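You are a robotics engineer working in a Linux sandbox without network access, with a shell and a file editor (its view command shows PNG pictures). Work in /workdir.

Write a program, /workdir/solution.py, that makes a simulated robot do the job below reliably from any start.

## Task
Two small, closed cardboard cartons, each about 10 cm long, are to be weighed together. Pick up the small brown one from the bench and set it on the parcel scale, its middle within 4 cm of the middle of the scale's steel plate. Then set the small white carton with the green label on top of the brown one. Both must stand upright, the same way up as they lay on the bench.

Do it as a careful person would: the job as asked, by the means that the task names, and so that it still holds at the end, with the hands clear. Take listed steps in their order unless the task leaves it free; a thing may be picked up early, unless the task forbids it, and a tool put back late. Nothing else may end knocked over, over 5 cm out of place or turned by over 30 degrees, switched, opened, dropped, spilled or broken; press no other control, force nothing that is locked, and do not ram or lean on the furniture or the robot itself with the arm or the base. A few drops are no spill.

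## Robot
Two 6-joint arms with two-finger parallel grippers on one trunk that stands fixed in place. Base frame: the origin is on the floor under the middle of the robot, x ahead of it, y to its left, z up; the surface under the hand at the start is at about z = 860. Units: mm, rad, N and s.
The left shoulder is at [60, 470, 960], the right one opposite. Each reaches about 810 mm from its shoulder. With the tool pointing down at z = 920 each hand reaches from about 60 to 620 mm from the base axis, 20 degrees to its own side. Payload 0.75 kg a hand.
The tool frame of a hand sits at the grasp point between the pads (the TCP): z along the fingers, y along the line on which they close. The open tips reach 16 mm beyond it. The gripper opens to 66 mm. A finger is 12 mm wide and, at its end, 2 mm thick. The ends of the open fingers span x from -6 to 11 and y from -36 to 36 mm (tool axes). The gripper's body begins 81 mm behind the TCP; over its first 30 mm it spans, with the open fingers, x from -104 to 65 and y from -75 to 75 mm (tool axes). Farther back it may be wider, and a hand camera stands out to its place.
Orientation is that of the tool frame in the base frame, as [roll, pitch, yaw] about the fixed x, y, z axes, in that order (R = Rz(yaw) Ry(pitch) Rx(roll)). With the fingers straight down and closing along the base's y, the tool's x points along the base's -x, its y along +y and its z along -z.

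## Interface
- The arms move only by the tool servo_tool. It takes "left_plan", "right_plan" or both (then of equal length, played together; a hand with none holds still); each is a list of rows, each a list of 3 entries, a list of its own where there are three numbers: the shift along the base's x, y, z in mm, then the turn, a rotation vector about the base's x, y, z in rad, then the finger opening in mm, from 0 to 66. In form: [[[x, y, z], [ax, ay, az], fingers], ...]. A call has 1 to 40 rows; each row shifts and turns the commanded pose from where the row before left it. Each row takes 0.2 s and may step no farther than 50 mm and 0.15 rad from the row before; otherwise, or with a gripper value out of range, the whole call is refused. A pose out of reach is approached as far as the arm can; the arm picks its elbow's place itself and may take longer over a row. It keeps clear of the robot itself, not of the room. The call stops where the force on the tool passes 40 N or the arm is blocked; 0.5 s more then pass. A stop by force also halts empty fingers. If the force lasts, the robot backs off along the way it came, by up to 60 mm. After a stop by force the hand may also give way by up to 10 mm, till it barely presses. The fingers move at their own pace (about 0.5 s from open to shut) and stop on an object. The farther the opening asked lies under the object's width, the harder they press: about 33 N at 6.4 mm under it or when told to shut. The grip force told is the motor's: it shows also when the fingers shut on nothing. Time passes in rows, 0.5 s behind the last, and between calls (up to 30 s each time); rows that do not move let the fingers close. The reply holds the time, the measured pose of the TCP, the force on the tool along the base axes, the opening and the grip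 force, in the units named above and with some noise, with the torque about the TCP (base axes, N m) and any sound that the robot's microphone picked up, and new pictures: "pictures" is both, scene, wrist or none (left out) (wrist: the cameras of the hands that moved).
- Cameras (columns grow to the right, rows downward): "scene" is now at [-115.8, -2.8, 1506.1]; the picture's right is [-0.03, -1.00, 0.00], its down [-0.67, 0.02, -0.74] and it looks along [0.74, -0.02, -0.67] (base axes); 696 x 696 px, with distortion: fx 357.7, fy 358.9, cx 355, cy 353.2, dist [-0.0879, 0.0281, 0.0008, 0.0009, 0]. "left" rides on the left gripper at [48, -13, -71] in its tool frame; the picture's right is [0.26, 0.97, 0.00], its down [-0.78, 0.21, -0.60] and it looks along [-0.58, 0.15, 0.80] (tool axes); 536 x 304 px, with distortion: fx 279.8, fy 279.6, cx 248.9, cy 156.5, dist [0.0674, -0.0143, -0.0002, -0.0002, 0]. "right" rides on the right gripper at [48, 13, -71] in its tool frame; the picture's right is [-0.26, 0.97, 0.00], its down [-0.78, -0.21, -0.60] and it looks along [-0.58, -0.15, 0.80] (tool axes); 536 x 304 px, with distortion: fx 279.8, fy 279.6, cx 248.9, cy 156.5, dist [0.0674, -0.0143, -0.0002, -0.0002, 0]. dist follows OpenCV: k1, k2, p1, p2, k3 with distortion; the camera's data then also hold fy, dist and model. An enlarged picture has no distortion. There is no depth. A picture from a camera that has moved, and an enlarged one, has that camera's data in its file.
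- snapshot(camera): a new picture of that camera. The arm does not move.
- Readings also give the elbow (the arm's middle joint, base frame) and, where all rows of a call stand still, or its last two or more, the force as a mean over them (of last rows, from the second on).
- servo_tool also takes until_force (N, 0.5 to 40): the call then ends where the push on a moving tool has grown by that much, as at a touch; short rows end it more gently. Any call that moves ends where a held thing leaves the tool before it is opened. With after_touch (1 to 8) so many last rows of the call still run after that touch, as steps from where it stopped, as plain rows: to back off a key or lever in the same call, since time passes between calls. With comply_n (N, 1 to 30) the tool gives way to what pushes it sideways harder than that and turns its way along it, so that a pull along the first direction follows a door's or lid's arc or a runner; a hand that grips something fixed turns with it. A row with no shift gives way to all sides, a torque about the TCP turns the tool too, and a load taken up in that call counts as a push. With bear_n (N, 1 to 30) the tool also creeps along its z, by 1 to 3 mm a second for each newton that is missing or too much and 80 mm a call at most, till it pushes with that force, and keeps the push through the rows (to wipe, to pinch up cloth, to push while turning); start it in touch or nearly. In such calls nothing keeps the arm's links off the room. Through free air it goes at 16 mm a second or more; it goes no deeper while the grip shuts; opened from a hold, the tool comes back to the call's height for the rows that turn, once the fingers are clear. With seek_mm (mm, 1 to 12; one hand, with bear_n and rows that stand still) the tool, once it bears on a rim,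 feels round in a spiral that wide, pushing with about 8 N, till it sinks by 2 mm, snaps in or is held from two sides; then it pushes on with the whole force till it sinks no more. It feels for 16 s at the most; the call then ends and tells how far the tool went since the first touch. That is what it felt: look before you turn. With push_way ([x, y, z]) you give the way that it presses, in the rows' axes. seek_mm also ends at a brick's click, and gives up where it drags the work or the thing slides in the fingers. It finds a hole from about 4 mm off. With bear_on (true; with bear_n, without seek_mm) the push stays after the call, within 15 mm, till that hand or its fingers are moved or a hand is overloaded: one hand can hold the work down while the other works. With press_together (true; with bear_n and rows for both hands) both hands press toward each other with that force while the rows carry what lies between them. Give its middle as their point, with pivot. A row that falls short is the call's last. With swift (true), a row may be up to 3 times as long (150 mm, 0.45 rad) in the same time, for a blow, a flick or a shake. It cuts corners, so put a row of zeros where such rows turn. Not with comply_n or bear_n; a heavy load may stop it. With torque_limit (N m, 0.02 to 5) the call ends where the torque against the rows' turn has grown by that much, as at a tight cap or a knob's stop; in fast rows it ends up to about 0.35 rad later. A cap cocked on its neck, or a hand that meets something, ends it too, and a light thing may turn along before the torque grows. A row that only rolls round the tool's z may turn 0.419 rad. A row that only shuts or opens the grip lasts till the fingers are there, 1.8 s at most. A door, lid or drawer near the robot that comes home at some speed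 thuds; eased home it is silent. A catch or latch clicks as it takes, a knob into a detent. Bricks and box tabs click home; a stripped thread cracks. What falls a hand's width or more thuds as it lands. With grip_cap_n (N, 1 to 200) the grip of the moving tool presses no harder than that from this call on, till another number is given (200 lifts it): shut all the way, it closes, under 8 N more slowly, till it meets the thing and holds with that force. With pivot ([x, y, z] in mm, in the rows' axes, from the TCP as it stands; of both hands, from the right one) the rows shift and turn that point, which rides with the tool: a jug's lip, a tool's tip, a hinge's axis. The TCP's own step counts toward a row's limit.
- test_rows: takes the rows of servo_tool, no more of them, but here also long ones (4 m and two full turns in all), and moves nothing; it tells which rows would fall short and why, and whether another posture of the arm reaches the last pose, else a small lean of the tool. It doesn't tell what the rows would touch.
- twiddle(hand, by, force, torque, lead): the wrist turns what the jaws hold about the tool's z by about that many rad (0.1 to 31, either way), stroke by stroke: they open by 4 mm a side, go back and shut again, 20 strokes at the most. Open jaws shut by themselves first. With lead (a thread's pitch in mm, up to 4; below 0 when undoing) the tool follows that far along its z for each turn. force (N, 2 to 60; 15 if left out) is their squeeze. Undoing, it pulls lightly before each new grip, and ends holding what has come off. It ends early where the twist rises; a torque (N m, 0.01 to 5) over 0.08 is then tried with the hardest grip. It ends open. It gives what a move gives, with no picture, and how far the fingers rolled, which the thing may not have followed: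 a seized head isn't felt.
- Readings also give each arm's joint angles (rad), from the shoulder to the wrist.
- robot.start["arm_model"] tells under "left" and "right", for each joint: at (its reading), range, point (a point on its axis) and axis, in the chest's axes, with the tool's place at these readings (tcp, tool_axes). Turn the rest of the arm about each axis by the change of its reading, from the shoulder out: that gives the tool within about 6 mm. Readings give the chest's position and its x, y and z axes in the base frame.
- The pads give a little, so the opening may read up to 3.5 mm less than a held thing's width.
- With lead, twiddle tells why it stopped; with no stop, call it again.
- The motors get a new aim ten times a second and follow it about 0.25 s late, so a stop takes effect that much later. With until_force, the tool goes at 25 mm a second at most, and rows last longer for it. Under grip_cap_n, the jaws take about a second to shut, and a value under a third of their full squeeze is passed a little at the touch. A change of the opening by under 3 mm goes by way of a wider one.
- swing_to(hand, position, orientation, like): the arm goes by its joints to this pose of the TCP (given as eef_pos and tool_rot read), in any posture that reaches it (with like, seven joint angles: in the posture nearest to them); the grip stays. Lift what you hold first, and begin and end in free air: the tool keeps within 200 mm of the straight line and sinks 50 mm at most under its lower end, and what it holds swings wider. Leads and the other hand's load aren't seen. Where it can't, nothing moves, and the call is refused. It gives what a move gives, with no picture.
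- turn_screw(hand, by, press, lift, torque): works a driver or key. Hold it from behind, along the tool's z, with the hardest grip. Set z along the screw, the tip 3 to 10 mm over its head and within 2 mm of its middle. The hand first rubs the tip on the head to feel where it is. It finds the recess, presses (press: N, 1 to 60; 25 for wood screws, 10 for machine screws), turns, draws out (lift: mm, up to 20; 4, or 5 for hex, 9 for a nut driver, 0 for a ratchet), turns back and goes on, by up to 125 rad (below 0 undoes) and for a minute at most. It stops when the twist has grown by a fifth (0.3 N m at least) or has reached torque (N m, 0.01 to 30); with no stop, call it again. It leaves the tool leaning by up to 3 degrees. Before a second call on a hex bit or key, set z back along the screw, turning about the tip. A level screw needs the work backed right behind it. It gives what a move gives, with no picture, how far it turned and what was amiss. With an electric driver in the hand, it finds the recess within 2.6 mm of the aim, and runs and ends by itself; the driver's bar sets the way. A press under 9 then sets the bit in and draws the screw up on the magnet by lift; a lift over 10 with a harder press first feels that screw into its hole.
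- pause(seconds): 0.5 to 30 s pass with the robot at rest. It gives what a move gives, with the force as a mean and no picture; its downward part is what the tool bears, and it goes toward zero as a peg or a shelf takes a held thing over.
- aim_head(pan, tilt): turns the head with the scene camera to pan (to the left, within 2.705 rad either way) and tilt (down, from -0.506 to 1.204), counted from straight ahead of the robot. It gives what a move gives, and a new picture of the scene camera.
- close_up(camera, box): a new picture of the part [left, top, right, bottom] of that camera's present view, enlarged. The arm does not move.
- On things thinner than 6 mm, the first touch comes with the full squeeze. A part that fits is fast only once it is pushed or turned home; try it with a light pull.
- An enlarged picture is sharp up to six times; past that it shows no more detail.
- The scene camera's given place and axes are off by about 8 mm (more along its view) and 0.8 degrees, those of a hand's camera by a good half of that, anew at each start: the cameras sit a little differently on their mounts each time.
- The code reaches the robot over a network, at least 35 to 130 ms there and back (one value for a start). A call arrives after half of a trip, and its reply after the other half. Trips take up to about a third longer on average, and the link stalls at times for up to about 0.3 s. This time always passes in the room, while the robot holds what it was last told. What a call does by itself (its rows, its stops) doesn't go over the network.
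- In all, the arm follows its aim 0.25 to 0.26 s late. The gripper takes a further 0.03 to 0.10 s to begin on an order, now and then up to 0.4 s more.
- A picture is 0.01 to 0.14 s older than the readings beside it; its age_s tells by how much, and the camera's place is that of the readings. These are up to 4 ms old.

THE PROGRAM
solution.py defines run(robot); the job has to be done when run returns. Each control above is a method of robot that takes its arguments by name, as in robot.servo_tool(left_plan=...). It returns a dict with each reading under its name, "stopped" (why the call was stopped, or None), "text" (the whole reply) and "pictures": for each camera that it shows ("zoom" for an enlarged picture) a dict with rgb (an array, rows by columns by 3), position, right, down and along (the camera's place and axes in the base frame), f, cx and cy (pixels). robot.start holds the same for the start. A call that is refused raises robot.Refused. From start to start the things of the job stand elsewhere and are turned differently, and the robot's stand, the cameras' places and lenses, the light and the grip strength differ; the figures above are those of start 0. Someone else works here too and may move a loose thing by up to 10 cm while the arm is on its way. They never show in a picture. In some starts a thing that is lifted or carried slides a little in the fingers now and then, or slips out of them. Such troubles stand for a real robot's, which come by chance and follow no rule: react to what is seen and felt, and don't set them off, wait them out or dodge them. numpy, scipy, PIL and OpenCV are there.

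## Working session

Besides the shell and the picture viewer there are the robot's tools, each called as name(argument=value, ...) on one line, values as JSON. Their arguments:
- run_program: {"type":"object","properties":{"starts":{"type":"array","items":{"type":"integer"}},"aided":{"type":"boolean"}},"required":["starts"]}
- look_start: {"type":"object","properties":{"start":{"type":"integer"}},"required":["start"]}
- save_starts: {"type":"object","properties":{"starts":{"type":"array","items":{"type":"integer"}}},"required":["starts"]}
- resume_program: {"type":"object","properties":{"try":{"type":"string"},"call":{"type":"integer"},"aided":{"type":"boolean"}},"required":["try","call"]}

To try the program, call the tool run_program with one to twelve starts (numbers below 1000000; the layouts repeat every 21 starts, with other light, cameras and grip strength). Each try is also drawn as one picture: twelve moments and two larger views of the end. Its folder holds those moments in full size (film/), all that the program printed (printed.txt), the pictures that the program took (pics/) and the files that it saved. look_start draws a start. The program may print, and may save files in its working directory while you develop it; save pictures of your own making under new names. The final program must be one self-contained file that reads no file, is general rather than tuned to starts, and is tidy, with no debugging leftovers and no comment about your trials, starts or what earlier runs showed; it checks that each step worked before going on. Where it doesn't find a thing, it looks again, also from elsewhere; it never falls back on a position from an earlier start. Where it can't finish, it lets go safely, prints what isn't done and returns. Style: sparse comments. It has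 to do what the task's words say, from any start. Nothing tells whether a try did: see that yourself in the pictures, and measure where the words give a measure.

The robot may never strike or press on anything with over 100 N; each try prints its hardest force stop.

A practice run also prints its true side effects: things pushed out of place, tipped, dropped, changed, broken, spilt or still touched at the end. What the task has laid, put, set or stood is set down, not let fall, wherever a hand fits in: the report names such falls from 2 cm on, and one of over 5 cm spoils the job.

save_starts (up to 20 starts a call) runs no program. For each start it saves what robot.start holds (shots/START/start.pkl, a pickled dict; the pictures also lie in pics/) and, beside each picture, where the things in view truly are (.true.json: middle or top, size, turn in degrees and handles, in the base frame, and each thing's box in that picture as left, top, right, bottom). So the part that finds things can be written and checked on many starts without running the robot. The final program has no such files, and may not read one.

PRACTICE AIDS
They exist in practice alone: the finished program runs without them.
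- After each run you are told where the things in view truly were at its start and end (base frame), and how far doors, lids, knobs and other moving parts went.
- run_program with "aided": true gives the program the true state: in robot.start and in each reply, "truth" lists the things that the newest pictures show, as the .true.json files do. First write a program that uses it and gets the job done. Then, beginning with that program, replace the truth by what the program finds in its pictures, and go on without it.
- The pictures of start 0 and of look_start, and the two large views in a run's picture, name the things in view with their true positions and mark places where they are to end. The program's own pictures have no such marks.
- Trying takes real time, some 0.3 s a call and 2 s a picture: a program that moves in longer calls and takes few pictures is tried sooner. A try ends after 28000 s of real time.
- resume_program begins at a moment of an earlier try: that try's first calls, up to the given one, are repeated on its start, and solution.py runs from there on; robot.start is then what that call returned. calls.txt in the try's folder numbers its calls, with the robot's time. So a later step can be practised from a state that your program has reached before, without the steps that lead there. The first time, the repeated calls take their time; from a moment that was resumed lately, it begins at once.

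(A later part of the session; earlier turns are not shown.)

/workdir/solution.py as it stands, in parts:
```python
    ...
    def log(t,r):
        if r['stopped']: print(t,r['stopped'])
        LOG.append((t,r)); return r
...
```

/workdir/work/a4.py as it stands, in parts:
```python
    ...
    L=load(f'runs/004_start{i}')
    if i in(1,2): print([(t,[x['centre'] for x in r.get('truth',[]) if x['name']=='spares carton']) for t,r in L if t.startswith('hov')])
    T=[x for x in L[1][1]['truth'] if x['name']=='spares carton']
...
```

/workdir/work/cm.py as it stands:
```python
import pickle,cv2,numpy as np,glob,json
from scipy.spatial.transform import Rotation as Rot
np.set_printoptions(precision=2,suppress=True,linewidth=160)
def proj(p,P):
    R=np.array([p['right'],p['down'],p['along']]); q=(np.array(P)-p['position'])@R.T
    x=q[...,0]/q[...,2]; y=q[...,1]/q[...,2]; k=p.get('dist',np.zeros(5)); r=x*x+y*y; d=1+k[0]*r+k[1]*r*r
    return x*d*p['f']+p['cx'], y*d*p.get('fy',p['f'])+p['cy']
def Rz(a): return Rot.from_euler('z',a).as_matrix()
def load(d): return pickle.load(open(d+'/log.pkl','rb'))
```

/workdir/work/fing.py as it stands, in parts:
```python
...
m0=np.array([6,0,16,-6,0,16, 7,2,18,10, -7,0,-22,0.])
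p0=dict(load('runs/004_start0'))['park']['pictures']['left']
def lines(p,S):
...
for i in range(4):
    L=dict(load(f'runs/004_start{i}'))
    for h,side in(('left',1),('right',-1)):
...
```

View /workdir/work/m.png

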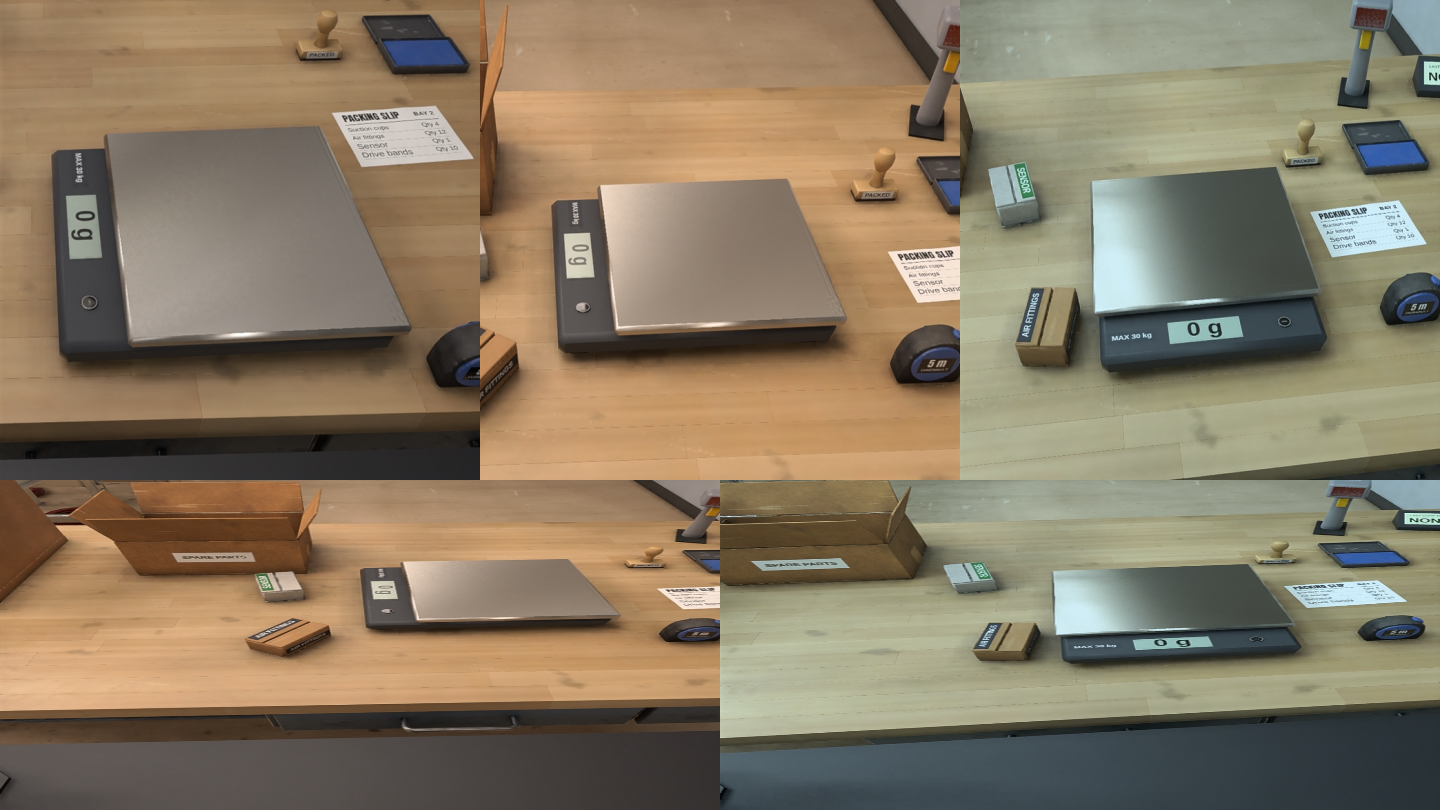

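```bash
cd /workdir; cat > work/tmpl.py <<'E'
import sys; sys.path.insert(0,'work')
from cm import *
# homography-based bootstrap of label pictures
S=6
def rect(p,t,W=70,H=50,res=4):
    X,Y=np.meshgrid(np.arange(-W,W,1/res),np.arange(H,-H,-1/res))
    P=np.stack([X,Y,X*0],-1)@Rz(np.radians(t['yaw'])).T+[*t['centre'][:2],905]
    u,v=proj(p,P); return cv2.remap(p['rgb'],u.astype('f4'),v.astype('f4'),cv2.INTER_CUBIC)
out={0:[],1:[]}
for i in range(4):
    L=load(f'runs/004_start{i}')
    T=[x for x in L[1][1]['truth'] if x['name']=='spares carton']
    cu=[r['pictures']['zoom'] for t,r in L if t=='cu']
    for k,(t,p) in enumerate(zip(T,cu)):
        im=rect(p,t,100,70).astype('f4'); lg=np.log(im+8)
        f=(lg[...,1]-lg[...,0]) if k else (lg[...,2]-lg[...,0])
        m=(f>np.median(f)+(.4 if k else .33)).astype('u1'); m=cv2.morphologyEx(m,cv2.MORPH_OPEN,np.ones((3,3)))
        n,lab,st,_=cv2.connectedComponentsWithStats(m)
        c=[j for j in range(1,n) if 320<st[j,2]<380 and 60<st[j,3]<90]
        if not c: print('skip',i,k); continue
        x,y,w,h=st[c[0],:4]; ch=im[...,0] if k==0 else im[...,0]
        from scipy.ndimage import map_coordinates as mc
        def edge(p0,p1,n):
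            pts=[]
            for s in np.linspace(.1,.9,25):
                q=np.array(p0)*(1-s)+np.array(p1)*s; o=np.arange(-7,7,.25); Q=q+o[:,None]*n
                v=mc(ch,[Q[:,1],Q[:,0]],order=1); d=np.gradient(v); d=np.convolve(d,np.ones(5),'same'); j=d.argmax(); w_=np.clip(d-.4*d[j],0,None)*(abs(o-o[j])<3)
                pts.append(q+n*(w_@o/w_.sum()))
            l=cv2.fitLine(np.float32(pts),cv2.DIST_HUBER,0,.01,.01).ravel(); return np.cross([l[2],l[3],1],[l[2]+l[0],l[3]+l[1],1])
        A,B,C,D=(x,y),(x+w,y),(x+w,y+h),(x,y+h)
        ls=[edge(A,B,np.array([0,-1.])),edge(B,C,np.array([1.,0])),edge(C,D,np.array([0,1.])),edge(D,A,np.array([-1.,0]))]
        q=np.array([np.cross(ls[j-1],ls[j]) for j in range(4)]); q=q[:,:2]/q[:,2:]
        print(i,k,t['yaw'],'size',np.linalg.norm(q-np.roll(q,-1,0),axis=1)/4)
        dst=(np.array([[-45,-8.75],[45,-8.75],[45,8.75],[-45,8.75]])+[55,20])*S-.5
        out[k].append(cv2.warpPerspective(im,cv2.getPerspectiveTransform(np.float32(q),np.float32(dst)),(110*S,80*S),flags=cv2.INTER_CUBIC))
pickle.dump(out,open('work/rect.pkl','wb'))
cv2.imwrite('work/m.png',np.hstack([np.mean(out[k],0)[...,::-1] for k in(0,1)]))
E
python work/tmpl.py
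```

```text
0 0 68.0 size [89.28 16.85 89.04 16.91]
0 1 111.0 size [89.73 18.06 89.68 17.9 ]
1 0 -34.0 size [86.25 17.3  86.28 17.37]
1 1 12.0 size [84.93 16.3  85.14 16.31]
2 0 -9.0 size [89.96 16.95 90.2  17.07]
2 1 -168.0 size [89.48 16.94 89.38 16.88]
3 0 65.0 size [93.92 17.44 92.94 17.37]
3 1 128.0 size [90.91 18.89 91.   18.92][ WARN:0@2.847] global loadsave.cpp:1063 imwrite_ Unsupported depth image for selected encoder is fallbacked to CV_8U.
```

View /workdir/work/m.png

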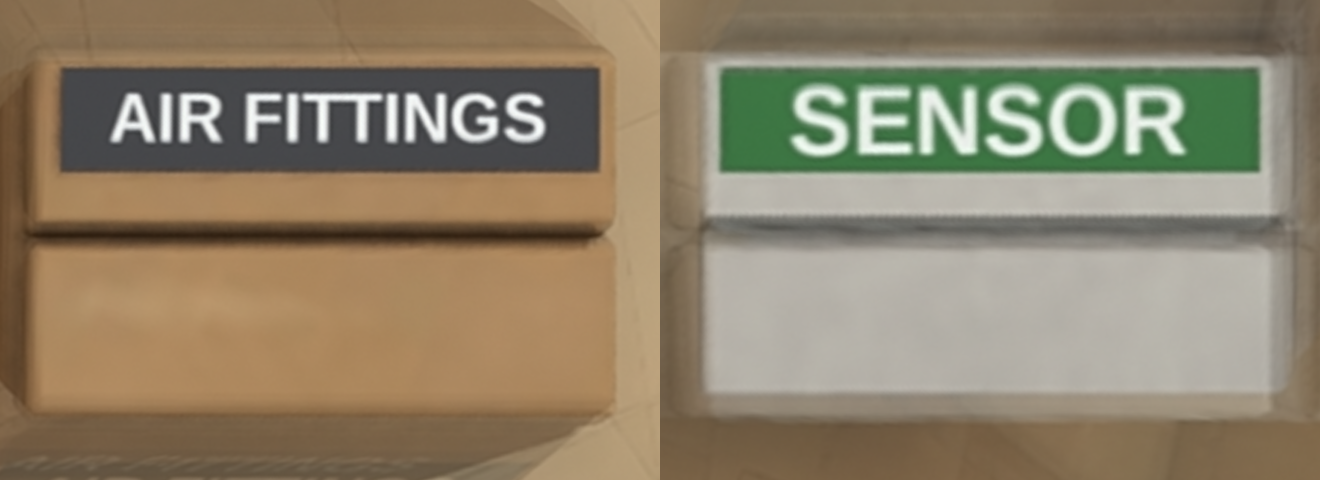

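```bash
cd /workdir; mkdir -p src; cat > work/mkascii.py <<'E'
import pickle,numpy as np,cv2
o=pickle.load(open('work/rect.pkl','rb')); lv=' .:-=+*#%@'
for k in(0,1):
    A=[]
    for im in o[k]:
        r=im[...,0]; lab=r[78:162,66:594]; lo=np.percentile(lab,20); hi=np.percentile(lab,95); A.append((r-lo)/(hi-lo))
    a=cv2.resize(np.mean(A,0),None,fx=1/6,fy=1/6,interpolation=cv2.INTER_AREA)
    a=a[13:27,17:93]
    print('"""'); 
    for row in a: print('|'+''.join(lv[int(np.clip(round(v*9),0,9))] for v in row)+'|')
    print('"""')
    m=np.mean(o[k],0); print(m[300:380,100:500].mean((0,1)),m[75:90,70:100].mean((0,1)),np.percentile(m[90:150,100:560],96,axis=(0,1)),m[228:246,100:500].mean((0,1)))
E
python work/mkascii.py | tee work/ascii.txt
```

```text
"""
|                                                                            |
|                                                                            |
|    --.  .-: -----.     ------.-::------------::-..-:  .-.  .--:    .---.   |
|   :%@+  :%+.%%##%%-   .#%###*:%*=#%@%####%@##++@:-@%. :@- =%%%%#. :#%#%%:  |
|   =%##. :%+.%*  :%*   .##.   .%+  .%*    =%:  +%:-@%+ :@-:%*. -%+ +%: :*-  |
|   #*-%: :%+.%*. :%*   .##... .%+  .%*    =@:  +@:-%+%::@-+@:   :. =@*-.    |
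|  :%=.%+ :%+.%%##%#:   .#%###+.%+  .%*    +@:  +@:-%:#*:@-*%. -++= .+%%%*.  |
|  +@#*%# :%+.%#-+@=    .##---:.%+  .%*    +@:  +@:=%:=%=@-+%: -*%%.  .:+@*  |
| .##++*%::%=.%* .##.   .##    .%+  .%*    +@:  +@:=%:.##%:-@+. .*%.=+. .%#  |
| -%=  .%+:%=.%*  -@=   .##    .%+  .%+    +%:  +%:=%: -%@: +%*+#%+ +%#+*%=  |
| -+.   ==.+-.+-   +=    +=    .+-  .+-    -+.  -+.:+.  ++.  -++=:   -+++-   |
|                                                                            |
|                                                                            |
|                                                                            |
"""
[173.87073  137.52586   96.104836] [70.01948  70.8479   73.929695] [243.21336 246.738   245.39691] [76.66778  56.238506 36.73541 ]
"""
|        ...                             ....        ...                     |
|      :=+*++-. .-=======:.-==.   :=-  .-++++-.   .:=+++=:   :======-:       |
|     :*%%%%%#- .*%%%%%%%+.+%%+.  =%+ .+%%%%%%+. .-#%%#%%*-  =%%%%%%%*-      |
|     =@#=-=#%*.:#@*=====:.*@@#:  =@*.:%%+--*%#: -#@#=-=#@#: =@%+==+#@*.     |
|    .+@*.  :=- :#@=. .   .*@%@+. =@*.-%%-  .==..+@#:   -%@=.=@#:...=%%:     |
|     +@%+-..   :#@=..... .*@*%%-.=@*.:%@*-:..  .#@+    .*@*.=@%:  .=@%:     |
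|     :#@%%#*=. :#@#*****:.*@++%*.=@*..+%@%#*=: :%%=     +@#:=@%+==+#@*.     |
|      :=*#%@%+..#@%%%%%#:.*@=:#%==@*. .-+#%@@#::%@=     +@#:=@@@%@@%*:      |
|        .:-*@%-:#@+::::: .*@+.=%#+%*.   ..:+%@+:#@+    .+@#.=@%+-+%%-       |
|    .-=:   :#%-:#@=      .*@+ .#@#@*.:=-   .*@*.*@#.   :#@+.=@#: .*@*.      |
|    .#@*:..=%%-.#@+:::::..*@=  -%@@*.+@#-..:#@+ -%@*:.:*@%- =@#:  -%@=      |
|     =%@%##%@*..#@%%%%%%#:*@+  .*@@*.:#@%##%@#: .=%@%#%@%=  =@%:  .+@%:     |
|     .-*#%%#=. .+*******+.=*-   :**=  :+#%%#+:   .-*#%#*-   :*+.   :+*-     |
|        ...                             ....        ...                     |
"""
[180.63367 176.89166 168.47992] [ 62.418255 116.53263   67.78946 ] [235.02493 245.38695 235.49663] [121.12832 118.77001 112.49035]
```

```bash
cd /workdir; cat > src/00_head.py <<'E'
"""Stacks the brown and the white carton on the parcel scale.

The head camera finds the scale and the cartons; a hand camera steers each grasp. Where no single arm
reaches both a carton and its goal, one arm sets it on the bench for the other.
Units are mm and rad; poses are 4x4 matrices.
"""
import cv2
import numpy as np
from scipy.spatial.transform import Rotation

CARTON = np.array([100.0, 60.0, 45.0])
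BENCH_Z = 860.0
PLATE = np.array([290.0, 270.0])
PLATE_Z = BENCH_Z + 56
PANEL_DEPTH = 65.0
SIDE = {"left": 1, "right": -1}
OPEN = 66.0

E
python - <<'E'
t=open('work/ascii.txt').read().split('"""')
def art(s): return '\n'.join(l[1:-1].rstrip() for l in s.strip('\n').split('\n'))
open('src/01_print.py','w').write('# The print on each lid\'s label, one character per square millimetre.\nSHADES = " .:-=+*#%@"\nBROWN_PRINT = """\n'+art(t[1])+'\n"""\nWHITE_PRINT = """\n'+art(t[3])+'\n"""\n')
E
cat > src/02_geom.py <<'E'


class Failure(Exception):
    pass


def pose(position=(0, 0, 0), rotation=np.eye(3)):
    T = np.eye(4)
    T[:3, :3], T[:3, 3] = rotation, position
    return T


def turn(vector):
    return Rotation.from_rotvec(vector).as_matrix()


def rotvec(R):
    return Rotation.from_matrix(R[:3, :3]).as_rotvec()


def level(x, y, z, yaw):
    return pose((x, y, z), turn([0, 0, yaw]))


def yaw_of(T):
    return np.arctan2(T[1, 0], T[0, 0])


def lean_of(T):
    return np.arccos(np.clip(T[2, 2], -1, 1))


def wrap(angle, period=2 * np.pi):
    return (angle + period / 2) % period - period / 2


def apply(T, points):
    return np.asarray(points, float) @ T[:3, :3].T + T[:3, 3]


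def grid(xs, ys, z=0.0):
    X, Y = np.meshgrid(xs, ys)
    return np.stack([X, Y, np.full_like(X, z, dtype=float)], -1)


def blur(image, sigma):
    return cv2.GaussianBlur(image.astype(np.float32), (0, 0), sigma, borderType=cv2.BORDER_CONSTANT)


inv = np.linalg.inv
norm = np.linalg.norm


class View:
    """A picture with its camera; `hidden` marks pixels that the robot's own fingers cover."""

    def __init__(self, picture, T=None):
        self.rgb = np.asarray(picture["rgb"], np.float32)
        axes = np.array([picture["right"], picture["down"], picture["along"]]).T
        self.T = pose(picture["position"], turn(rotvec(axes))) if T is None else T
        self.f = np.array([picture["f"], picture.get("fy", picture["f"])])
        self.centre = np.array([picture["cx"], picture["cy"]])
        self.dist = picture.get("dist", np.zeros(5))
        self.hidden = np.zeros(self.rgb.shape[:2], np.uint8)

    def pixels(self, points):
        q = apply(inv(self.T), points)
        x, y = np.moveaxis(np.clip(q[..., :2] / np.maximum(q[..., 2:], 1e-3), -1.6, 1.6), -1, 0)
        k1, k2, p1, p2, k3 = self.dist
        r = x * x + y * y
        radial = 1 + r * (k1 + r * (k2 + r * k3))
        return self.centre + self.f * np.stack([x * radial + 2 * p1 * x * y + p2 * (r + 2 * x * x),
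                                                y * radial + 2 * p2 * x * y + p1 * (r + 2 * y * y)], -1)

    def sample(self, points):
        """Colours at a 2-D array of points, and where they are in view."""
        uv = self.pixels(points).astype(np.float32)
        colours = cv2.remap(self.rgb, uv, None, cv2.INTER_LINEAR, borderMode=cv2.BORDER_REPLICATE)
        return colours, cv2.remap(1 - self.hidden, uv, None, cv2.INTER_NEAREST).astype(np.float32)

    def flatten(self, T, xs, ys, fine=2):
        """The plane z = 0 of T as a picture, averaged over the cells around xs, ys."""
        step = xs[1] - xs[0]
        sub = ((np.arange(fine) + 0.5) / fine - 0.5) * step
        colours, seen = self.sample(apply(T, grid((xs[:, None] + sub).ravel(), (ys[:, None] + sub).ravel())))
        size = (len(xs), len(ys))
        return (cv2.resize(colours, size, interpolation=cv2.INTER_AREA),
                (cv2.resize(seen, size, interpolation=cv2.INTER_AREA) > 0.99).astype(np.float32))
E
cat > src/03_lid.py <<'E'


class Carton:
    """Finds a carton by its lid. Its frame lies in the middle of the lid, x along it, the label towards +y."""

    LABEL, LABEL_Y = (90.0, 17.5), 19.0
    XS, YS = np.arange(-47.5, 48), np.arange(-12.5, 11)

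    def __init__(self, name, art, card, label):
        self.name = name
        rows = [[SHADES.index(c) / 9 for c in row.ljust(76)] for row in art.split("\n")[1:-1]]
        ink = np.zeros((len(self.YS), len(self.XS)), np.float32)
        ink[6:20, 10:86] = rows[::-1]
        across = np.clip(self.LABEL[1] / 2 + 0.5 - abs(self.YS), 0, 1)[:, None]
        ground = across * np.clip(self.LABEL[0] / 2 + 0.5 - abs(self.XS), 0, 1)
        rim = (1 - across) * (self.YS > 0)[:, None] + 0 * ground
        self.layers = np.dstack([ink, ground, rim, np.ones_like(ink)]).astype(np.float32)
        self.inside = (abs(self.YS) < 7)[:, None] & (abs(self.XS) < 42)
        lid = np.zeros((56, 96, 3), np.float32) + card
        lid[34:] += ((ground[..., None] * np.subtract(label, card) + ink[..., None] * np.subtract(245, label))[:22])
        lid[27:29] *= 0.55
        self.lid = lid

    def candidates(self, view, planes, reach, cell, count):
        """Best lid poses found by shifting each of the given poses in its own plane."""
        model = self.features(cv2.resize(self.lid, None, fx=1 / cell, fy=1 / cell, interpolation=cv2.INTER_AREA))
        h, w = model.shape[:2]
        n = int(reach / cell)
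        xs, ys = [(np.arange(size + 2 * n) - n - (size - 1) / 2) * cell for size in (w, h)]
        found = []
        for T in planes:
            image, seen = view.flatten(T, xs, ys)
            score = masked_correlation(self.features(image), seen, model)
            for _ in range(2):
                i, j = np.unravel_index(score.argmax(), score.shape)
                found.append((float(score[i, j]), T @ pose(((j - n) * cell, (i - n) * cell, 0))))
                cv2.circle(score, (int(j), int(i)), int(25 / cell), -1, -1)
        found.sort(key=lambda item: -item[0])
        return found[:count]

    @staticmethod
    def features(image):
        log = np.log(cv2.GaussianBlur(image, (0, 0), 0.8) + 20)
        return 2 * log - 1.2 * log.mean(2, keepdims=True)

    def fit(self, view, guess, lean_sd=0.1, blurs=(3, 2, 2, 1.4, 1.4, 1, 1, 0.7, 0.7, 0.7)):
        """Fits the label to the picture in all six freedoms. Returns the pose and how well the print agrees."""
        to_label = pose((0, self.LABEL_Y, 0))
        T = start = guess @ to_label
        P = grid(self.XS, self.YS)
        prior = 1 / np.array([40, 40, 25, lean_sd, lean_sd, 0.3]) ** 2
        for sigma in blurs:
            image, seen = view.flatten(T, self.XS, self.YS, 3)
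            ray = P - (inv(T) @ view.T)[:3, 3]
            if seen[self.inside].mean() < 0.2 or ray[0, 0, 2] > -5:
                return guess, 0.0
            cover = blur(seen, sigma)[..., None] + 1e-6
            image, layers = [blur(a * seen[..., None], sigma) / cover for a in (image, self.layers)]
            use = cv2.erode(seen, np.ones((3, 3)), borderValue=0) > 0
            colours = np.linalg.lstsq(layers[use], image[use], rcond=1e-4)[0]
            model = layers @ colours
            gy, gx = [g[use] for g in np.gradient((model + image) / 2, axis=(0, 1))]
            x, y, slope = P[use][:, :1], P[use][:, 1:2], (ray[..., :2] / ray[..., 2:])[use]
            gz = -(gx * slope[:, :1] + gy * slope[:, 1:])
            J = np.stack([gx, gy, gz, gz * y, -gz * x, gy * x - gx * y], -1).reshape(-1, 6)
            residual = (model - image)[use]
            size = norm(residual, axis=1)
            spread = 1.5 * np.median(size) + 2
            weight = np.repeat(1 / (1 + (size / (2 * spread)) ** 2), 3) / (spread * 4 * sigma) ** 2
            off = inv(start) @ T
            step = np.linalg.solve(J.T @ (J * weight[:, None]) + np.diag(prior),
                                   J.T @ (weight * residual.ravel()) - prior * np.r_[off[:3, 3], rotvec(off)])
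            T = T @ pose(step[:3], turn(step[3:]))
        text = use & self.inside
        if text.sum() < 100 or layers[text, 0].std() < 0.1 or colours[0].mean() < 40:
            return guess, 0.0
        return T @ inv(to_label), float(np.corrcoef(image[text, 0], layers[text, 0])[0, 1])

    def search_near(self, view, guess, reach):
        planes = [guess @ pose((0, 0, dz), turn([0, pitch, yaw]))
                  for dz in (-10, 0, 10) for pitch in (-0.06, 0.06) for yaw in np.arange(-0.24, 0.25, 0.08)]
        best = guess, 0.0
        for _, T in self.candidates(view, planes, reach, 2, 12):
            best = max(best, self.fit(view, T), key=lambda item: item[1])
            if best[1] > 0.93:
                break
        return best


def masked_correlation(image, seen, model):
    """Normalised correlation of a colour model with the seen part of an image, at every shift."""
    h, w = model.shape[:2]
    model = model - model.mean((0, 1))

    def slide(a, b):
        return cv2.matchTemplate(np.ascontiguousarray(a), np.ascontiguousarray(b), cv2.TM_CCORR)

    def total(a):
        sums = cv2.integral(a, sdepth=cv2.CV_64F)
        return sums[h:, w:] - sums[:-h, w:] - sums[h:, :-w] + sums[:-h, :-w]

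    image = (image - image.mean((0, 1))) * seen[..., None]
    n = np.maximum(total(seen), 1)
    image_sum = total(image)
    model_sum = np.dstack([slide(seen, model[..., c]) for c in range(3)])
    both = slide(image, model) - (image_sum * model_sum).sum(2) / n
    image_var = total((image ** 2).sum(2)) - (image_sum ** 2).sum(2) / n
    model_var = slide(seen, (model ** 2).sum(2)) - (model_sum ** 2).sum(2) / n
    score = both / np.sqrt(np.maximum(image_var, 0.3 * model_var).clip(1e-3) * model_var.clip(1e-3))
    return (score * np.clip(n / (0.5 * h * w), 0, 1)).astype(np.float32)


BROWN = Carton("brown", BROWN_PRINT, card=(174, 138, 96), label=(70, 71, 74))
WHITE = Carton("white", WHITE_PRINT, card=(181, 177, 168), label=(62, 117, 68))
E
cat > src/04_handcam.py <<'E'


class HandCamera:
    """A hand's camera. Its place on the gripper is measured from the outline of the open fingers."""

    # Outer, end and inner edge of a finger in tool axes, y counted from its pad.
    EDGES = np.array([[[14.59, 13.44, -12], [9.26, 2.5, 14]],
                      [[8.5, -0.44, 15.96], [-0.7, 0.22, 14.15]],
                      [[-1.29, 0.15, 13], [-14.88, 3.86, -25]]])

    def __init__(self, side):
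        along, right = np.array([-0.577, 0.153 * side, 0.8023]), np.array([0.256 * side, 0.9667, 0])
        self.nominal = pose((48, -13 * side, -71), turn(rotvec(np.array([right, np.cross(along, right), along]).T)))
        self.error = np.zeros(6)
        self.backdrop = None
        self.quality = 0.0

    def mount(self, error=None):
        e = self.error if error is None else error
        return pose(self.nominal[:3, 3] + e[:3], turn(e[3:]) @ self.nominal[:3, :3])

    def edges(self, gap):
        edges = self.EDGES + [0, gap / 2, 0]
        return np.concatenate([edges, (edges * [1, -1, 1])[::-1, ::-1]])

    def calibrate(self, picture, gap):
        view = View(picture)
        grey = cv2.GaussianBlur(view.rgb.mean(2), (0, 0), 0.7)
        # The fingers are dark in every picture; what lies behind them is bright in at least one.
        self.backdrop = grey if self.backdrop is None else np.maximum(self.backdrop, grey)
        edges = self.edges(gap)
        runs = np.repeat(edges[:, 1] - edges[:, 0], 10, 0)
        points = np.repeat(edges[:, 0], 10, 0) + runs * np.tile(np.linspace(0.15, 0.85, 10), 6)[:, None]

        def outline(error):
            view.T = self.mount(error)
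            uv = view.pixels(points)
            run = view.pixels(points + 0.01 * runs) - uv
            return uv, run[:, ::-1] * [-1, 1] / norm(run, axis=1, keepdims=True)

        def contrast(image, uv, out):
            a, b = [cv2.remap(image, (uv + d).astype(np.float32), None, cv2.INTER_LINEAR,
                              borderMode=cv2.BORDER_REPLICATE) for d in (out, -out)]
            return a - b

        log = np.log(self.backdrop + 10)
        shifts = grid(np.arange(-48, 49, 3), np.arange(-48, 49, 3)).reshape(-1, 1, 3)[..., :2]
        trials = []
        for depth in range(-18, 19, 6):
            error = np.r_[self.nominal[:3, 2] * depth, 0, 0, 0]
            uv, out = outline(error)
            score = contrast(log, uv + shifts, 3 * out).clip(-0.3, 0.5).mean(1)
            trials.append((score.max(), error, uv + shifts[score.argmax()]))
        _, error, target = max(trials, key=lambda trial: trial[0])
        prior = 1 / np.array([4, 4, 5, 0.006, 0.006, 0.006]) ** 2
        for span in (0, 0, 8, 5, 4, 3, 2, 2):
            uv, out = outline(error)
            if span:
                s = np.arange(-span, span + 0.1, 0.25)
                rise = contrast(self.backdrop, uv[:, None] + s[:, None] * out[:, None], 0.75 * out[:, None])
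                peak = rise.max(1, keepdims=True)
                share = (rise - peak / 2).clip(0) * (abs(s - s[rise.argmax(1), None]) < 2) + 1e-9
                miss = share @ s / share.sum(1)
                weight = (peak[:, 0] > 12) / (1 + (4 * miss / span) ** 2)
            else:
                miss, weight = ((target - uv) * out).sum(1), np.full(len(uv), 0.1)
            J = np.stack([((outline(error + d)[0] - uv) * out).sum(1) / 1e-4 for d in np.eye(6) * 1e-4], 1)
            error = error + np.linalg.solve(J.T @ (J * weight[:, None]) / 0.4 + np.diag(prior),
                                            J.T @ (weight * miss) / 0.4 - prior * error)
        if weight.mean() > self.quality:
            self.error, self.quality = error, weight.mean()

    def view(self, picture, tool, gap):
        if gap > OPEN - 1 and self.quality < 0.9:
            self.calibrate(picture, gap)
        view = View(picture, self.mount())
        for finger in self.edges(gap).reshape(2, 6, 3):
            uv = view.pixels(finger)
            ends = [uv[a] + (uv[a] - uv[b]) * 3 for a, b in ((5, 4), (0, 1))]
            cv2.fillPoly(view.hidden, [np.vstack([uv, ends]).round().astype(np.int32)], 1)
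        view.hidden = cv2.dilate(view.hidden, np.ones((7, 7)))
        view.T = tool @ view.T
        return view
E
cat > work/build.py <<'E'
import glob,sys
def source(dev=False):
    s=''.join(open(f).read() for f in sorted(glob.glob('/workdir/src/*.py')))
    if not dev: s=''.join(l for l in s.splitlines(True) if not l.rstrip().endswith('#DEV'))
    else: s+=open('/workdir/work/devtail.py').read()
    return s
if __name__=='__main__':
    open('/workdir/solution.py','w').write(source(len(sys.argv)>1))
E
cat >> work/cm.py <<'E'
from build import source
exec(compile(source(),'sol','exec'))
def toolpose(r,h): return pose(r[h+'_eef_pos'],Rotation.from_euler('xyz',r[h+'_tool_rot']).as_matrix())
def tpose(t): return level(t['centre'][0],t['centre'][1],t['centre'][2]+23,np.radians(t['yaw']))
E
cat > work/t1.py <<'E'
import sys,time; sys.path.insert(0,'work')
from cm import *
for i in range(4):
    L=load(f'runs/004_start{i}'); D=dict(L)
    T=[x for x in L[1][1]['truth'] if x['name']=='spares carton']
    cams={h:HandCamera(SIDE[h]) for h in SIDE}
    for h in SIDE:
        cams[h].calibrate(D['park']['pictures'][h],66); print(h,cams[h].error*[1,1,1,57,57,57],round(cams[h].quality,2))
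    cu=[r['pictures']['zoom'] for t,r in L if t=='cu']
    for k,c in enumerate((BROWN,WHITE)):
        G=tpose(T[k]); t0=time.time(); F,s=c.search_near(View(cu[k]),G,60)
        print(i,c.name,'scene %.2f'%s,F[:3,3]-G[:3,3],np.degrees(rotvec(F@inv(G))),'%.1fs'%(time.time()-t0))
        for j in(2,1,0):
            r=D[f'hov{k}_{j}']; v=cams['left'].view(r['pictures']['left'],toolpose(r,'left'),r['left_finger_gap'])
            t0=time.time(); F,s=c.search_near(v,G,50)
            tool=toolpose(r,'left'); true=G@inv(F)@tool
            print('    hand %.2f'%s,F[:3,3]-G[:3,3],'tcp err',true[:3,3]-tool[:3,3],'rot err',np.degrees(rotvec(true@inv(tool))),'in tool',np.degrees(rotvec(inv(tool)@true)),'%.1fs'%(time.time()-t0))
E
python work/t1.py
```

```text
left [ 0.13 -3.69  5.75 -0.08  0.05 -0.38] 0.76
right [-1.89 -4.59 -1.86  0.31 -0.09  0.1 ] 0.72Traceback (most recent call last):
  File "/workdir/work/t1.py", line 11, in <module>
    G=tpose(T[k]); t0=time.time(); F,s=c.search_near(View(cu[k]),G,60)
                                       ~~~~~~~~~~~~~^^^^^^^^^^^^^^^^^^
  File "sol", line 223, in search_near
  File "sol", line 173, in candidates
  File "sol", line 245, in masked_correlation
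  File "sol", line 236, in slide
cv2.error: OpenCV(4.12.0) /io/opencv/modules/imgproc/src/templmatch.cpp:1168: error: (-215:Assertion failed) (depth == CV_8U || depth == CV_32F) && type == _templ.type() && _img.dims() <= 2 in function 'matchTemplate'
```

```bash
cd /workdir; sed -i 's/self.lid = lid$/self.lid = lid.astype(np.float32)/' src/03_lid.py; python work/t1.py
```

```text
left [ 0.13 -3.69  5.75 -0.08  0.05 -0.38] 0.76
right [-1.89 -4.59 -1.86  0.31 -0.09  0.1 ] 0.72
0 brown scene 1.00 [ 10.4    1.66 -16.04] [1.87 0.53 0.32] 1.1s
    hand 0.98 [-12.78  -6.21   0.7 ] tcp err [10.49  0.08 -0.53] rot err [ 3.27 -1.21  0.17] in tool [-0.11 -3.48 -0.17] 0.9s
    hand 0.98 [-9.55 -4.44  1.51] tcp err [ 7.69  0.08 -1.35] rot err [ 3.77 -1.62 -0.49] in tool [ 0.14 -4.1   0.51] 0.8s
    hand 0.97 [-7.51 -3.41  2.38] tcp err [ 6.06  0.49 -2.06] rot err [ 4.01 -2.1  -0.96] in tool [ 0.53 -4.5   0.95] 0.8s
0 white scene 1.00 [ 2.53 -4.69 -3.19] [-0.75 -0.18 -0.74] 1.3s
    hand 0.99 [-3.19 -4.5   5.47] tcp err [-0.27 -2.31 -4.07] rot err [ 4.01 -1.85  0.89] in tool [-3.31  3.06  0.18] 0.7s
    hand 1.00 [-1.6  -1.29  4.52] tcp err [-0.63 -2.73 -3.99] rot err [ 3.94 -2.14  0.36] in tool [-3.34  2.91  0.8 ] 0.7s
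    hand 0.99 [-0.41  1.23  4.78] tcp err [-0.78 -3.3  -4.75] rot err [ 3.56 -2.04  0.14] in tool [-3.04  2.59  0.92] 1.3s
left [-3.56  3.45  4.35 -0.04 -0.23 -0.08] 0.78
right [ 4.01  0.82 -0.61  0.09 -0.1  -0.11] 0.74
1 brown scene 1.00 [-12.83   1.95 -12.23] [0.95 1.42 0.5 ] 1.0s
    hand 0.99 [ 2.91 -8.94  2.96] tcp err [-1.71 -1.24 -2.02] rot err [ 6.3   0.18 -6.12] in tool [-4.59  3.72  6.51] 0.7s
    hand 1.00 [ 0.41 -7.51  2.63] tcp err [ 1.05  2.74 -2.05] rot err [ 4.75  0.67 -6.39] in tool [-2.95  3.27  6.66] 0.7s
    hand 0.99 [-0.66 -6.6   2.86] tcp err [ 1.67  4.24 -2.48] rot err [ 3.89  0.63 -6.31] in tool [-2.26  2.76  6.52] 0.8s
1 white scene 0.99 [ 10.03   9.66 -35.18] [0.98 0.14 0.34] 1.0s
    hand 0.98 [  0.93 -12.44   0.74] tcp err [2.67 6.26 2.08] rot err [ 6.36  2.99 -1.57] in tool [-2.66  1.65  6.49] 0.7s
    hand 0.99 [ -0.77 -10.23   2.03] tcp err [ 3.21  6.06 -0.21] rot err [ 6.36  3.03 -1.61] in tool [-2.6   1.64  6.54] 1.0s
    hand 0.97 [-2.27 -9.09  2.82] tcp err [ 3.92  6.13 -2.01] rot err [ 6.24  3.01 -1.66] in tool [-2.47  1.71  6.46] 0.8s
left [ 1.18  6.25  0.57 -0.33 -0.16  0.2 ] 0.76
right [ 2.93 -4.83 -2.98 -0.21 -0.05  0.37] 0.77
2 brown scene 1.00 [-7.33  7.89 -1.54] [-0.88 -0.15  0.23] 0.9s
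    hand 0.99 [ 5.12 -5.16  1.2 ] tcp err [-0.31 -1.65 -0.15] rot err [3.74 2.76 0.7 ] in tool [-3.33  3.29 -0.43] 0.9s
    hand 0.99 [ 1.79 -4.87  0.78] tcp err [ 0.47  2.25 -0.34] rot err [2.31 2.12 0.75] in tool [-2.02  2.45 -0.58] 0.8s
    hand 0.99 [ 0.49 -5.25  0.94] tcp err [ 0.59  4.12 -0.73] rot err [1.66 1.73 0.7 ] in tool [-1.43  1.96 -0.58] 0.8s
2 white scene 1.00 [ 2.3  11.31 -8.49] [ 0.43 -0.3   0.21] 0.9s
    hand 0.99 [  3.54 -12.67   5.14] tcp err [-0.53 11.65 -2.22] rot err [-1.07  2.64  2.02] in tool [-1.33  2.81 -1.59] 0.8s
    hand 0.99 [ -1.56 -10.35   4.77] tcp err [ 2.64 10.37 -4.1 ] rot err [-1.2   2.04  1.89] in tool [-1.08  2.27 -1.68] 0.7s
    hand 0.95 [-3.97 -9.8   5.21] tcp err [ 4.3  10.37 -5.5 ] rot err [-1.33  1.86  2.19] in tool [-1.23  2.11 -2.01] 0.7s
left [-0.5   0.36  2.52 -0.02  0.04 -0.05] 0.76
right [ 1.36 -3.47  7.21  0.37  0.16  0.11] 0.7
3 brown scene 1.00 [ 1.56 16.01  3.95] [3.32 0.8  1.08] 1.0s
    hand 0.99 [-0.76 -5.47  1.51] tcp err [ 6.77  2.14 -1.34] rot err [1.83 3.32 0.21] in tool [-3.78 -0.23  0.16] 0.8s
    hand 0.99 [-2.16 -3.19  0.9 ] tcp err [ 4.82  0.39 -0.8 ] rot err [2.45 2.35 0.35] in tool [-3.19 -1.21 -0.02] 0.8s
    hand 0.97 [-1.9  -3.08  2.05] tcp err [ 2.84  1.37 -1.91] rot err [2.52 1.4  0.19] in tool [-2.35 -1.67  0.07] 0.9s
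3 white scene 1.00 [ 0.18 14.69  8.93] [ 0.87 -0.56 -0.6 ] 1.0s
    hand 0.99 [ 4.21 -2.25  1.4 ] tcp err [-3.24  0.4   0.13] rot err [1.16 0.92 0.37] in tool [-0.27  1.47 -0.31] 0.8s
    hand 0.99 [ 0.75 -0.77  0.91] tcp err [-0.34 -0.05 -0.4 ] rot err [0.9  0.7  0.42] in tool [-0.3   1.12 -0.33] 0.8s
    hand 0.99 [0.07 0.3  2.01] tcp err [ 0.17 -0.65 -1.95] rot err [0.68 0.56 0.51] in tool [-0.35  0.87 -0.4 ] 0.7s
```

```bash
cd /workdir; cat > work/t2.py <<'E'
import sys,time; sys.path.insert(0,'work')
from cm import *
from scipy.optimize import least_squares
out={0:[],1:[]}
def refit(c,v,F,textonly):
    T0=F@pose((0,c.LABEL_Y,0)); im,seen=v.flatten(T0,c.XS,c.YS,3)
    use=cv2.erode(seen,np.ones((7,7)),borderValue=1)>0
    if textonly: use&=(abs(c.YS)<7.6)[:,None]&(abs(c.XS)<43)
    lay=cv2.GaussianBlur(c.layers,(0,0),.7)[use]
    def mk(x): return T0@pose(x[:3],turn(x[3:6]*.01))@np.diag([1,1+x[6]*.01,1,1])
    def f(x):
        im=cv2.GaussianBlur(v.flatten(mk(x),c.XS,c.YS,4)[0],(0,0),.7)[use]
        return (im-lay@np.linalg.lstsq(lay,im,rcond=1e-4)[0]).ravel()
    x=np.zeros(7)
    for _ in range(8):
        r=f(x); J=np.stack([(f(x+d)-f(x-d))/.2 for d in np.eye(7)*.1],1); x-=np.linalg.solve(J.T@J+np.eye(7),J.T@r)
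    return mk(x),x[6]
for i in range(4):
    L=load(f'runs/004_start{i}'); D=dict(L)
    T=[x for x in L[1][1]['truth'] if x['name']=='spares carton']
    cam=HandCamera(1); cam.calibrate(D['park']['pictures']['left'],66)
    for k,c in enumerate((BROWN,WHITE)):
        G=tpose(T[k]); o=[]
        for j in(2,1,0):
            r=D[f'hov{k}_{j}']; v=cam.view(r['pictures']['left'],toolpose(r,'left'),66)
            F,s=c.search_near(v,G,50); A,sy=refit(c,v,F,True); _,sy2=refit(c,v,F,False); o.append((sy,sy2))
            im,seen=v.flatten(A,np.arange(-55,55,1/6)+1/12,np.arange(-58,16,1/6)+1/12,2); C=(inv(F)@v.T)[:3,3]
            out[k].append((im,seen,C))
        print(i,c.name,np.round(o,1).tolist(),C)
pickle.dump(out,open('work/rect2.pkl','wb'))
ims=[]
for k in(0,1):
    ims.append(np.vstack([(out[k][j][0]*out[k][j][1][...,None])[::-1,:,::-1] for j in(2,5)]))
cv2.imwrite('work/m.png',np.hstack(ims).astype('u1'))
E
python work/t2.py
```

```text
0 brown [[-0.5, -3.7], [-0.9, -3.8], [-1.7, -4.0]] [-57.02 -18.19  96.84]
0 white [[-0.9, -4.0], [-0.9, -3.3], [-0.6, -3.9]] [65.29 19.05 80.3 ]
1 brown [[-1.8, -3.0], [-1.4, -2.9], [-1.5, -2.8]] [-50.44  -2.56  99.28]
1 white [[-1.6, -19.6], [-0.6, -12.9], [0.3, -7.8]] [-78.31  -0.95  30.75]
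2 brown [[-2.2, -3.3], [-1.5, -3.1], [-1.7, -3.1]] [-55.51  -3.92 105.2 ]
2 white [[-1.4, -4.9], [-1.6, -5.6], [0.1, -2.8]] [82.   -1.12 25.93]
3 brown [[-1.3, -4.6], [-2.4, -4.8], [-0.8, -3.5]] [-53.36 -13.56 100.38]
3 white [[-0.6, -4.5], [-1.3, -4.7], [-1.2, -4.3]] [85.46 10.21 45.9 ]
```

View /workdir/work/m.png

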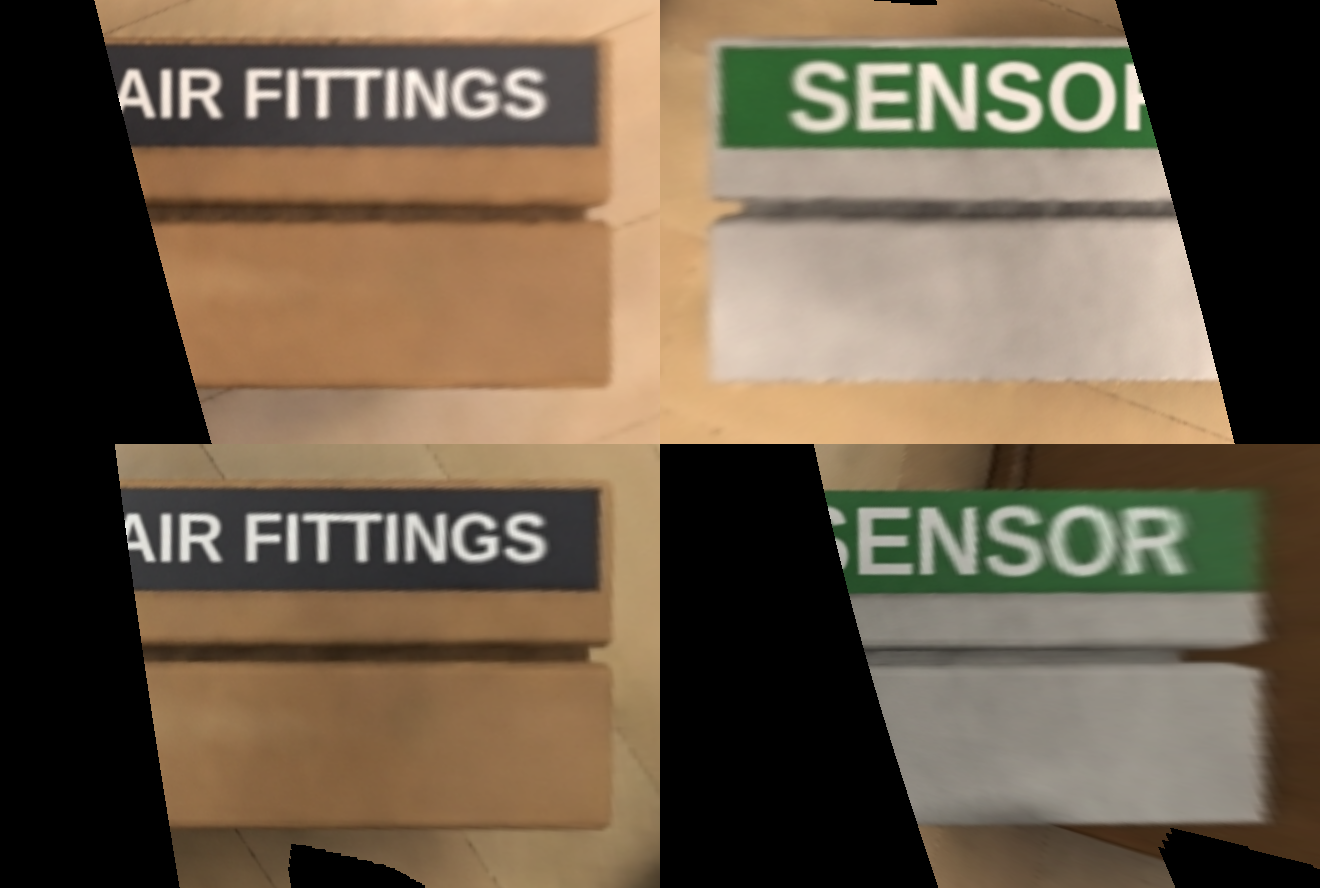

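```bash
cd /workdir; cat > work/mkascii2.py <<'E'
import pickle,numpy as np,cv2
o=pickle.load(open('work/rect2.pkl','rb')); lv=' .:-=+*#%@'
s=pickle.load(open('work/rect.pkl','rb'))
txt='# The print on each lid\'s label, one character per square millimetre.\nSHADES = " .:-=+*#%@"\n'
for k,name,sy in((0,'BROWN',.985),(1,'WHITE',.99)):
    A=0;W=0
    for im,seen,C in o[k]:
        r=im[...,0]; seen=cv2.erode(seen,np.ones((13,13))); lab=np.zeros_like(r,bool); lab[(58-7)*6:(58+7)*6,13*6:97*6]=1; lab&=seen>0
        lo=np.percentile(r[lab],20); hi=np.percentile(r[lab],95)
        X=np.arange(-55,55,1/6)[None]; d=np.sqrt((X-C[0])**2+C[2]**2); w=(C[2]/d**2)**4*seen
        A=A+w*(r-lo)/(hi-lo); W=W+w
    a=(A/(W+1e-30)).astype('f4'); print(W[58*6,::30]/W.max())
    xs=np.arange(-38,38,1/6)+1/12; ys=(np.arange(-14,7,1/6)+1/12)/sy
    U,V=np.meshgrid((xs+55)*6-.5,(ys+58)*6-.5)
    b=cv2.remap(a,U.astype('f4'),V.astype('f4'),1)
    prof=b[:42,240:].mean(1) if k==0 else b[:42,:240].mean(1); mid=(prof[:12].mean()+0)/2; print('edge',-14+(np.argmax(prof<mid))/6)
    b=cv2.resize(b,None,fx=1/6,fy=1/6,interpolation=cv2.INTER_AREA)[7:][::-1]
    txt+=name+'_PRINT = """\n'+'\n'.join(''.join(lv[int(np.clip(round(v*9),0,9))] for v in row).rstrip() for row in b)+'\n"""\n'
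print(txt); open('work/print2.py','w').write(txt)
E
python work/mkascii2.py
```

```text
[0.         0.         0.         0.         0.2115037  0.8189923
 0.90710134 0.82063657 0.75544807 0.69111569 0.60821754 0.53120011
 0.46096613 0.39790177 0.34199612 0.29295618 0.25030683 0.21347131
 0.18183167 0.15477137 0.13170307 0.11208496]
edge -8.333333333333332
[0.00869031 0.01056789 0.0128983  0.01580081 0.01942815 0.02397624
 0.02969675 0.07078627 0.06610405 0.07576886 0.084161   0.10015049
 0.12148713 0.14956092 0.18430105 0.2305008  0.00172397 0.00129646
 0.00098678 0.00075938 0.00059032 0.00046318]
edge -8.666666666666668
# The print on each lid's label, one character per square millimetre.
SHADES = " .:-=+*#%@"
BROWN_PRINT = """
..                                                                 .........
..                                                                    .. ...
..  :-.  .-. -----.     :----:.-::-----------=::-..--. .-: .:-=-.. .:-=-:. .
   .%@=  :@+.%@%%%%-   .#@%%%*:%*=%%@@%%%%%@%%++%-=@%: =%=.=%%%%*:.-#%%%#-.
   =%#*  :@+.%*..-%*   .##....:@*..:%*....+@=..+@-=@@+.=%=-%#-:+%+.*@=:=*-.
  .#*=%: :@+.%*. :%*   .##. . :@*  :%*    +@-  +@-=@#%-=%=*@-  .-:.+@*-::. .
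  :@=.%= :@+.%%##%#:   .#@###+:@*  :%*    +@-  +@-=%=#*=%=*%:.-+*=.:*%@%*-.
 .+@#*%#.:@+.%#=*@=    .#%===-:@*  .%*    +@-  +@-=%-+%*%=*%-.=#%#:..:=*@*.
 .%%++*%::@+.%* .##.   .##    :@*  .%*    +@-  +%-=%::#@@-=@*:.:##-++:.-%#.
 -@=  .%+:@+.%*  -@+   .##    :%*  :%*    +@-  +%-=%: =@@-.*%##%%+:+%%#%%=.
 -+.   ==.+:.+-   ==    ==    .+-  .+-    -+.  -+::+. .++: .-++=-. .-+*+-.
                                                                     ...


"""
WHITE_PRINT = """
         .
      :=+*+=.   :-------:.:=-.   :-:  .:=++=:     .-++=-.   .--===--:.
     :*%%%%%#- .#@@@@@@@+:*@@+.  =%*..+%@@@@%+   -#@@@@@*:  -%@@@@@%*-.
    .+%#+-=#%*..#@*=====-.*@@%-  =@*.:%@+--*@%: :#@#=-=%@#. -%%#++*#%*-.
    .+%*: .:=- .#%=      .*@@@*. =@*.-%%:  .==. +@#:   :%@= -%*-..:+#*-.
    .+%%+-..   .#%=      .*@#%%-.=@*.-%@*-.    .#@+     *@* -@*-..:+%*-.
     -*%%%#*-. .#@#*****:.*@++@#:=@*..+@@@%*=. :%@=     +@#.=@%*++*%%*:
      :=*#%%%+ .#@%%%%%#-.*@+-#%=+@*. .-*#%@@#::%@-     =@#.=@@@@@@%*:.
        .:-*%%:.#%+..... .*%+.=%#*@*.    .:+%@+.#@=     +@#.-@%*+*%#=.
    .-=:   -#%-.#%=      .*%+..*@%@*.:=-   .*@*.*@#.   .#@+ -@%-.-*%*-.
    :*%*-::+%%:.#%+::::::.*%+  -%@@*.+@%-..-#@+ -%@+:.:*@%: -@%-..=##+:
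    .=#%%#%%%*..#%%%%%%%#-*%+  .*@@*.:#@@%%%@#:  =%@%%%@%-  -@%:..:*%#=.
     .-+###*=:  =*******+:=+-   :++=  :+##%#+:    :+###+:   :*+.  .-++-.
       .....                             ...         .
"""
```

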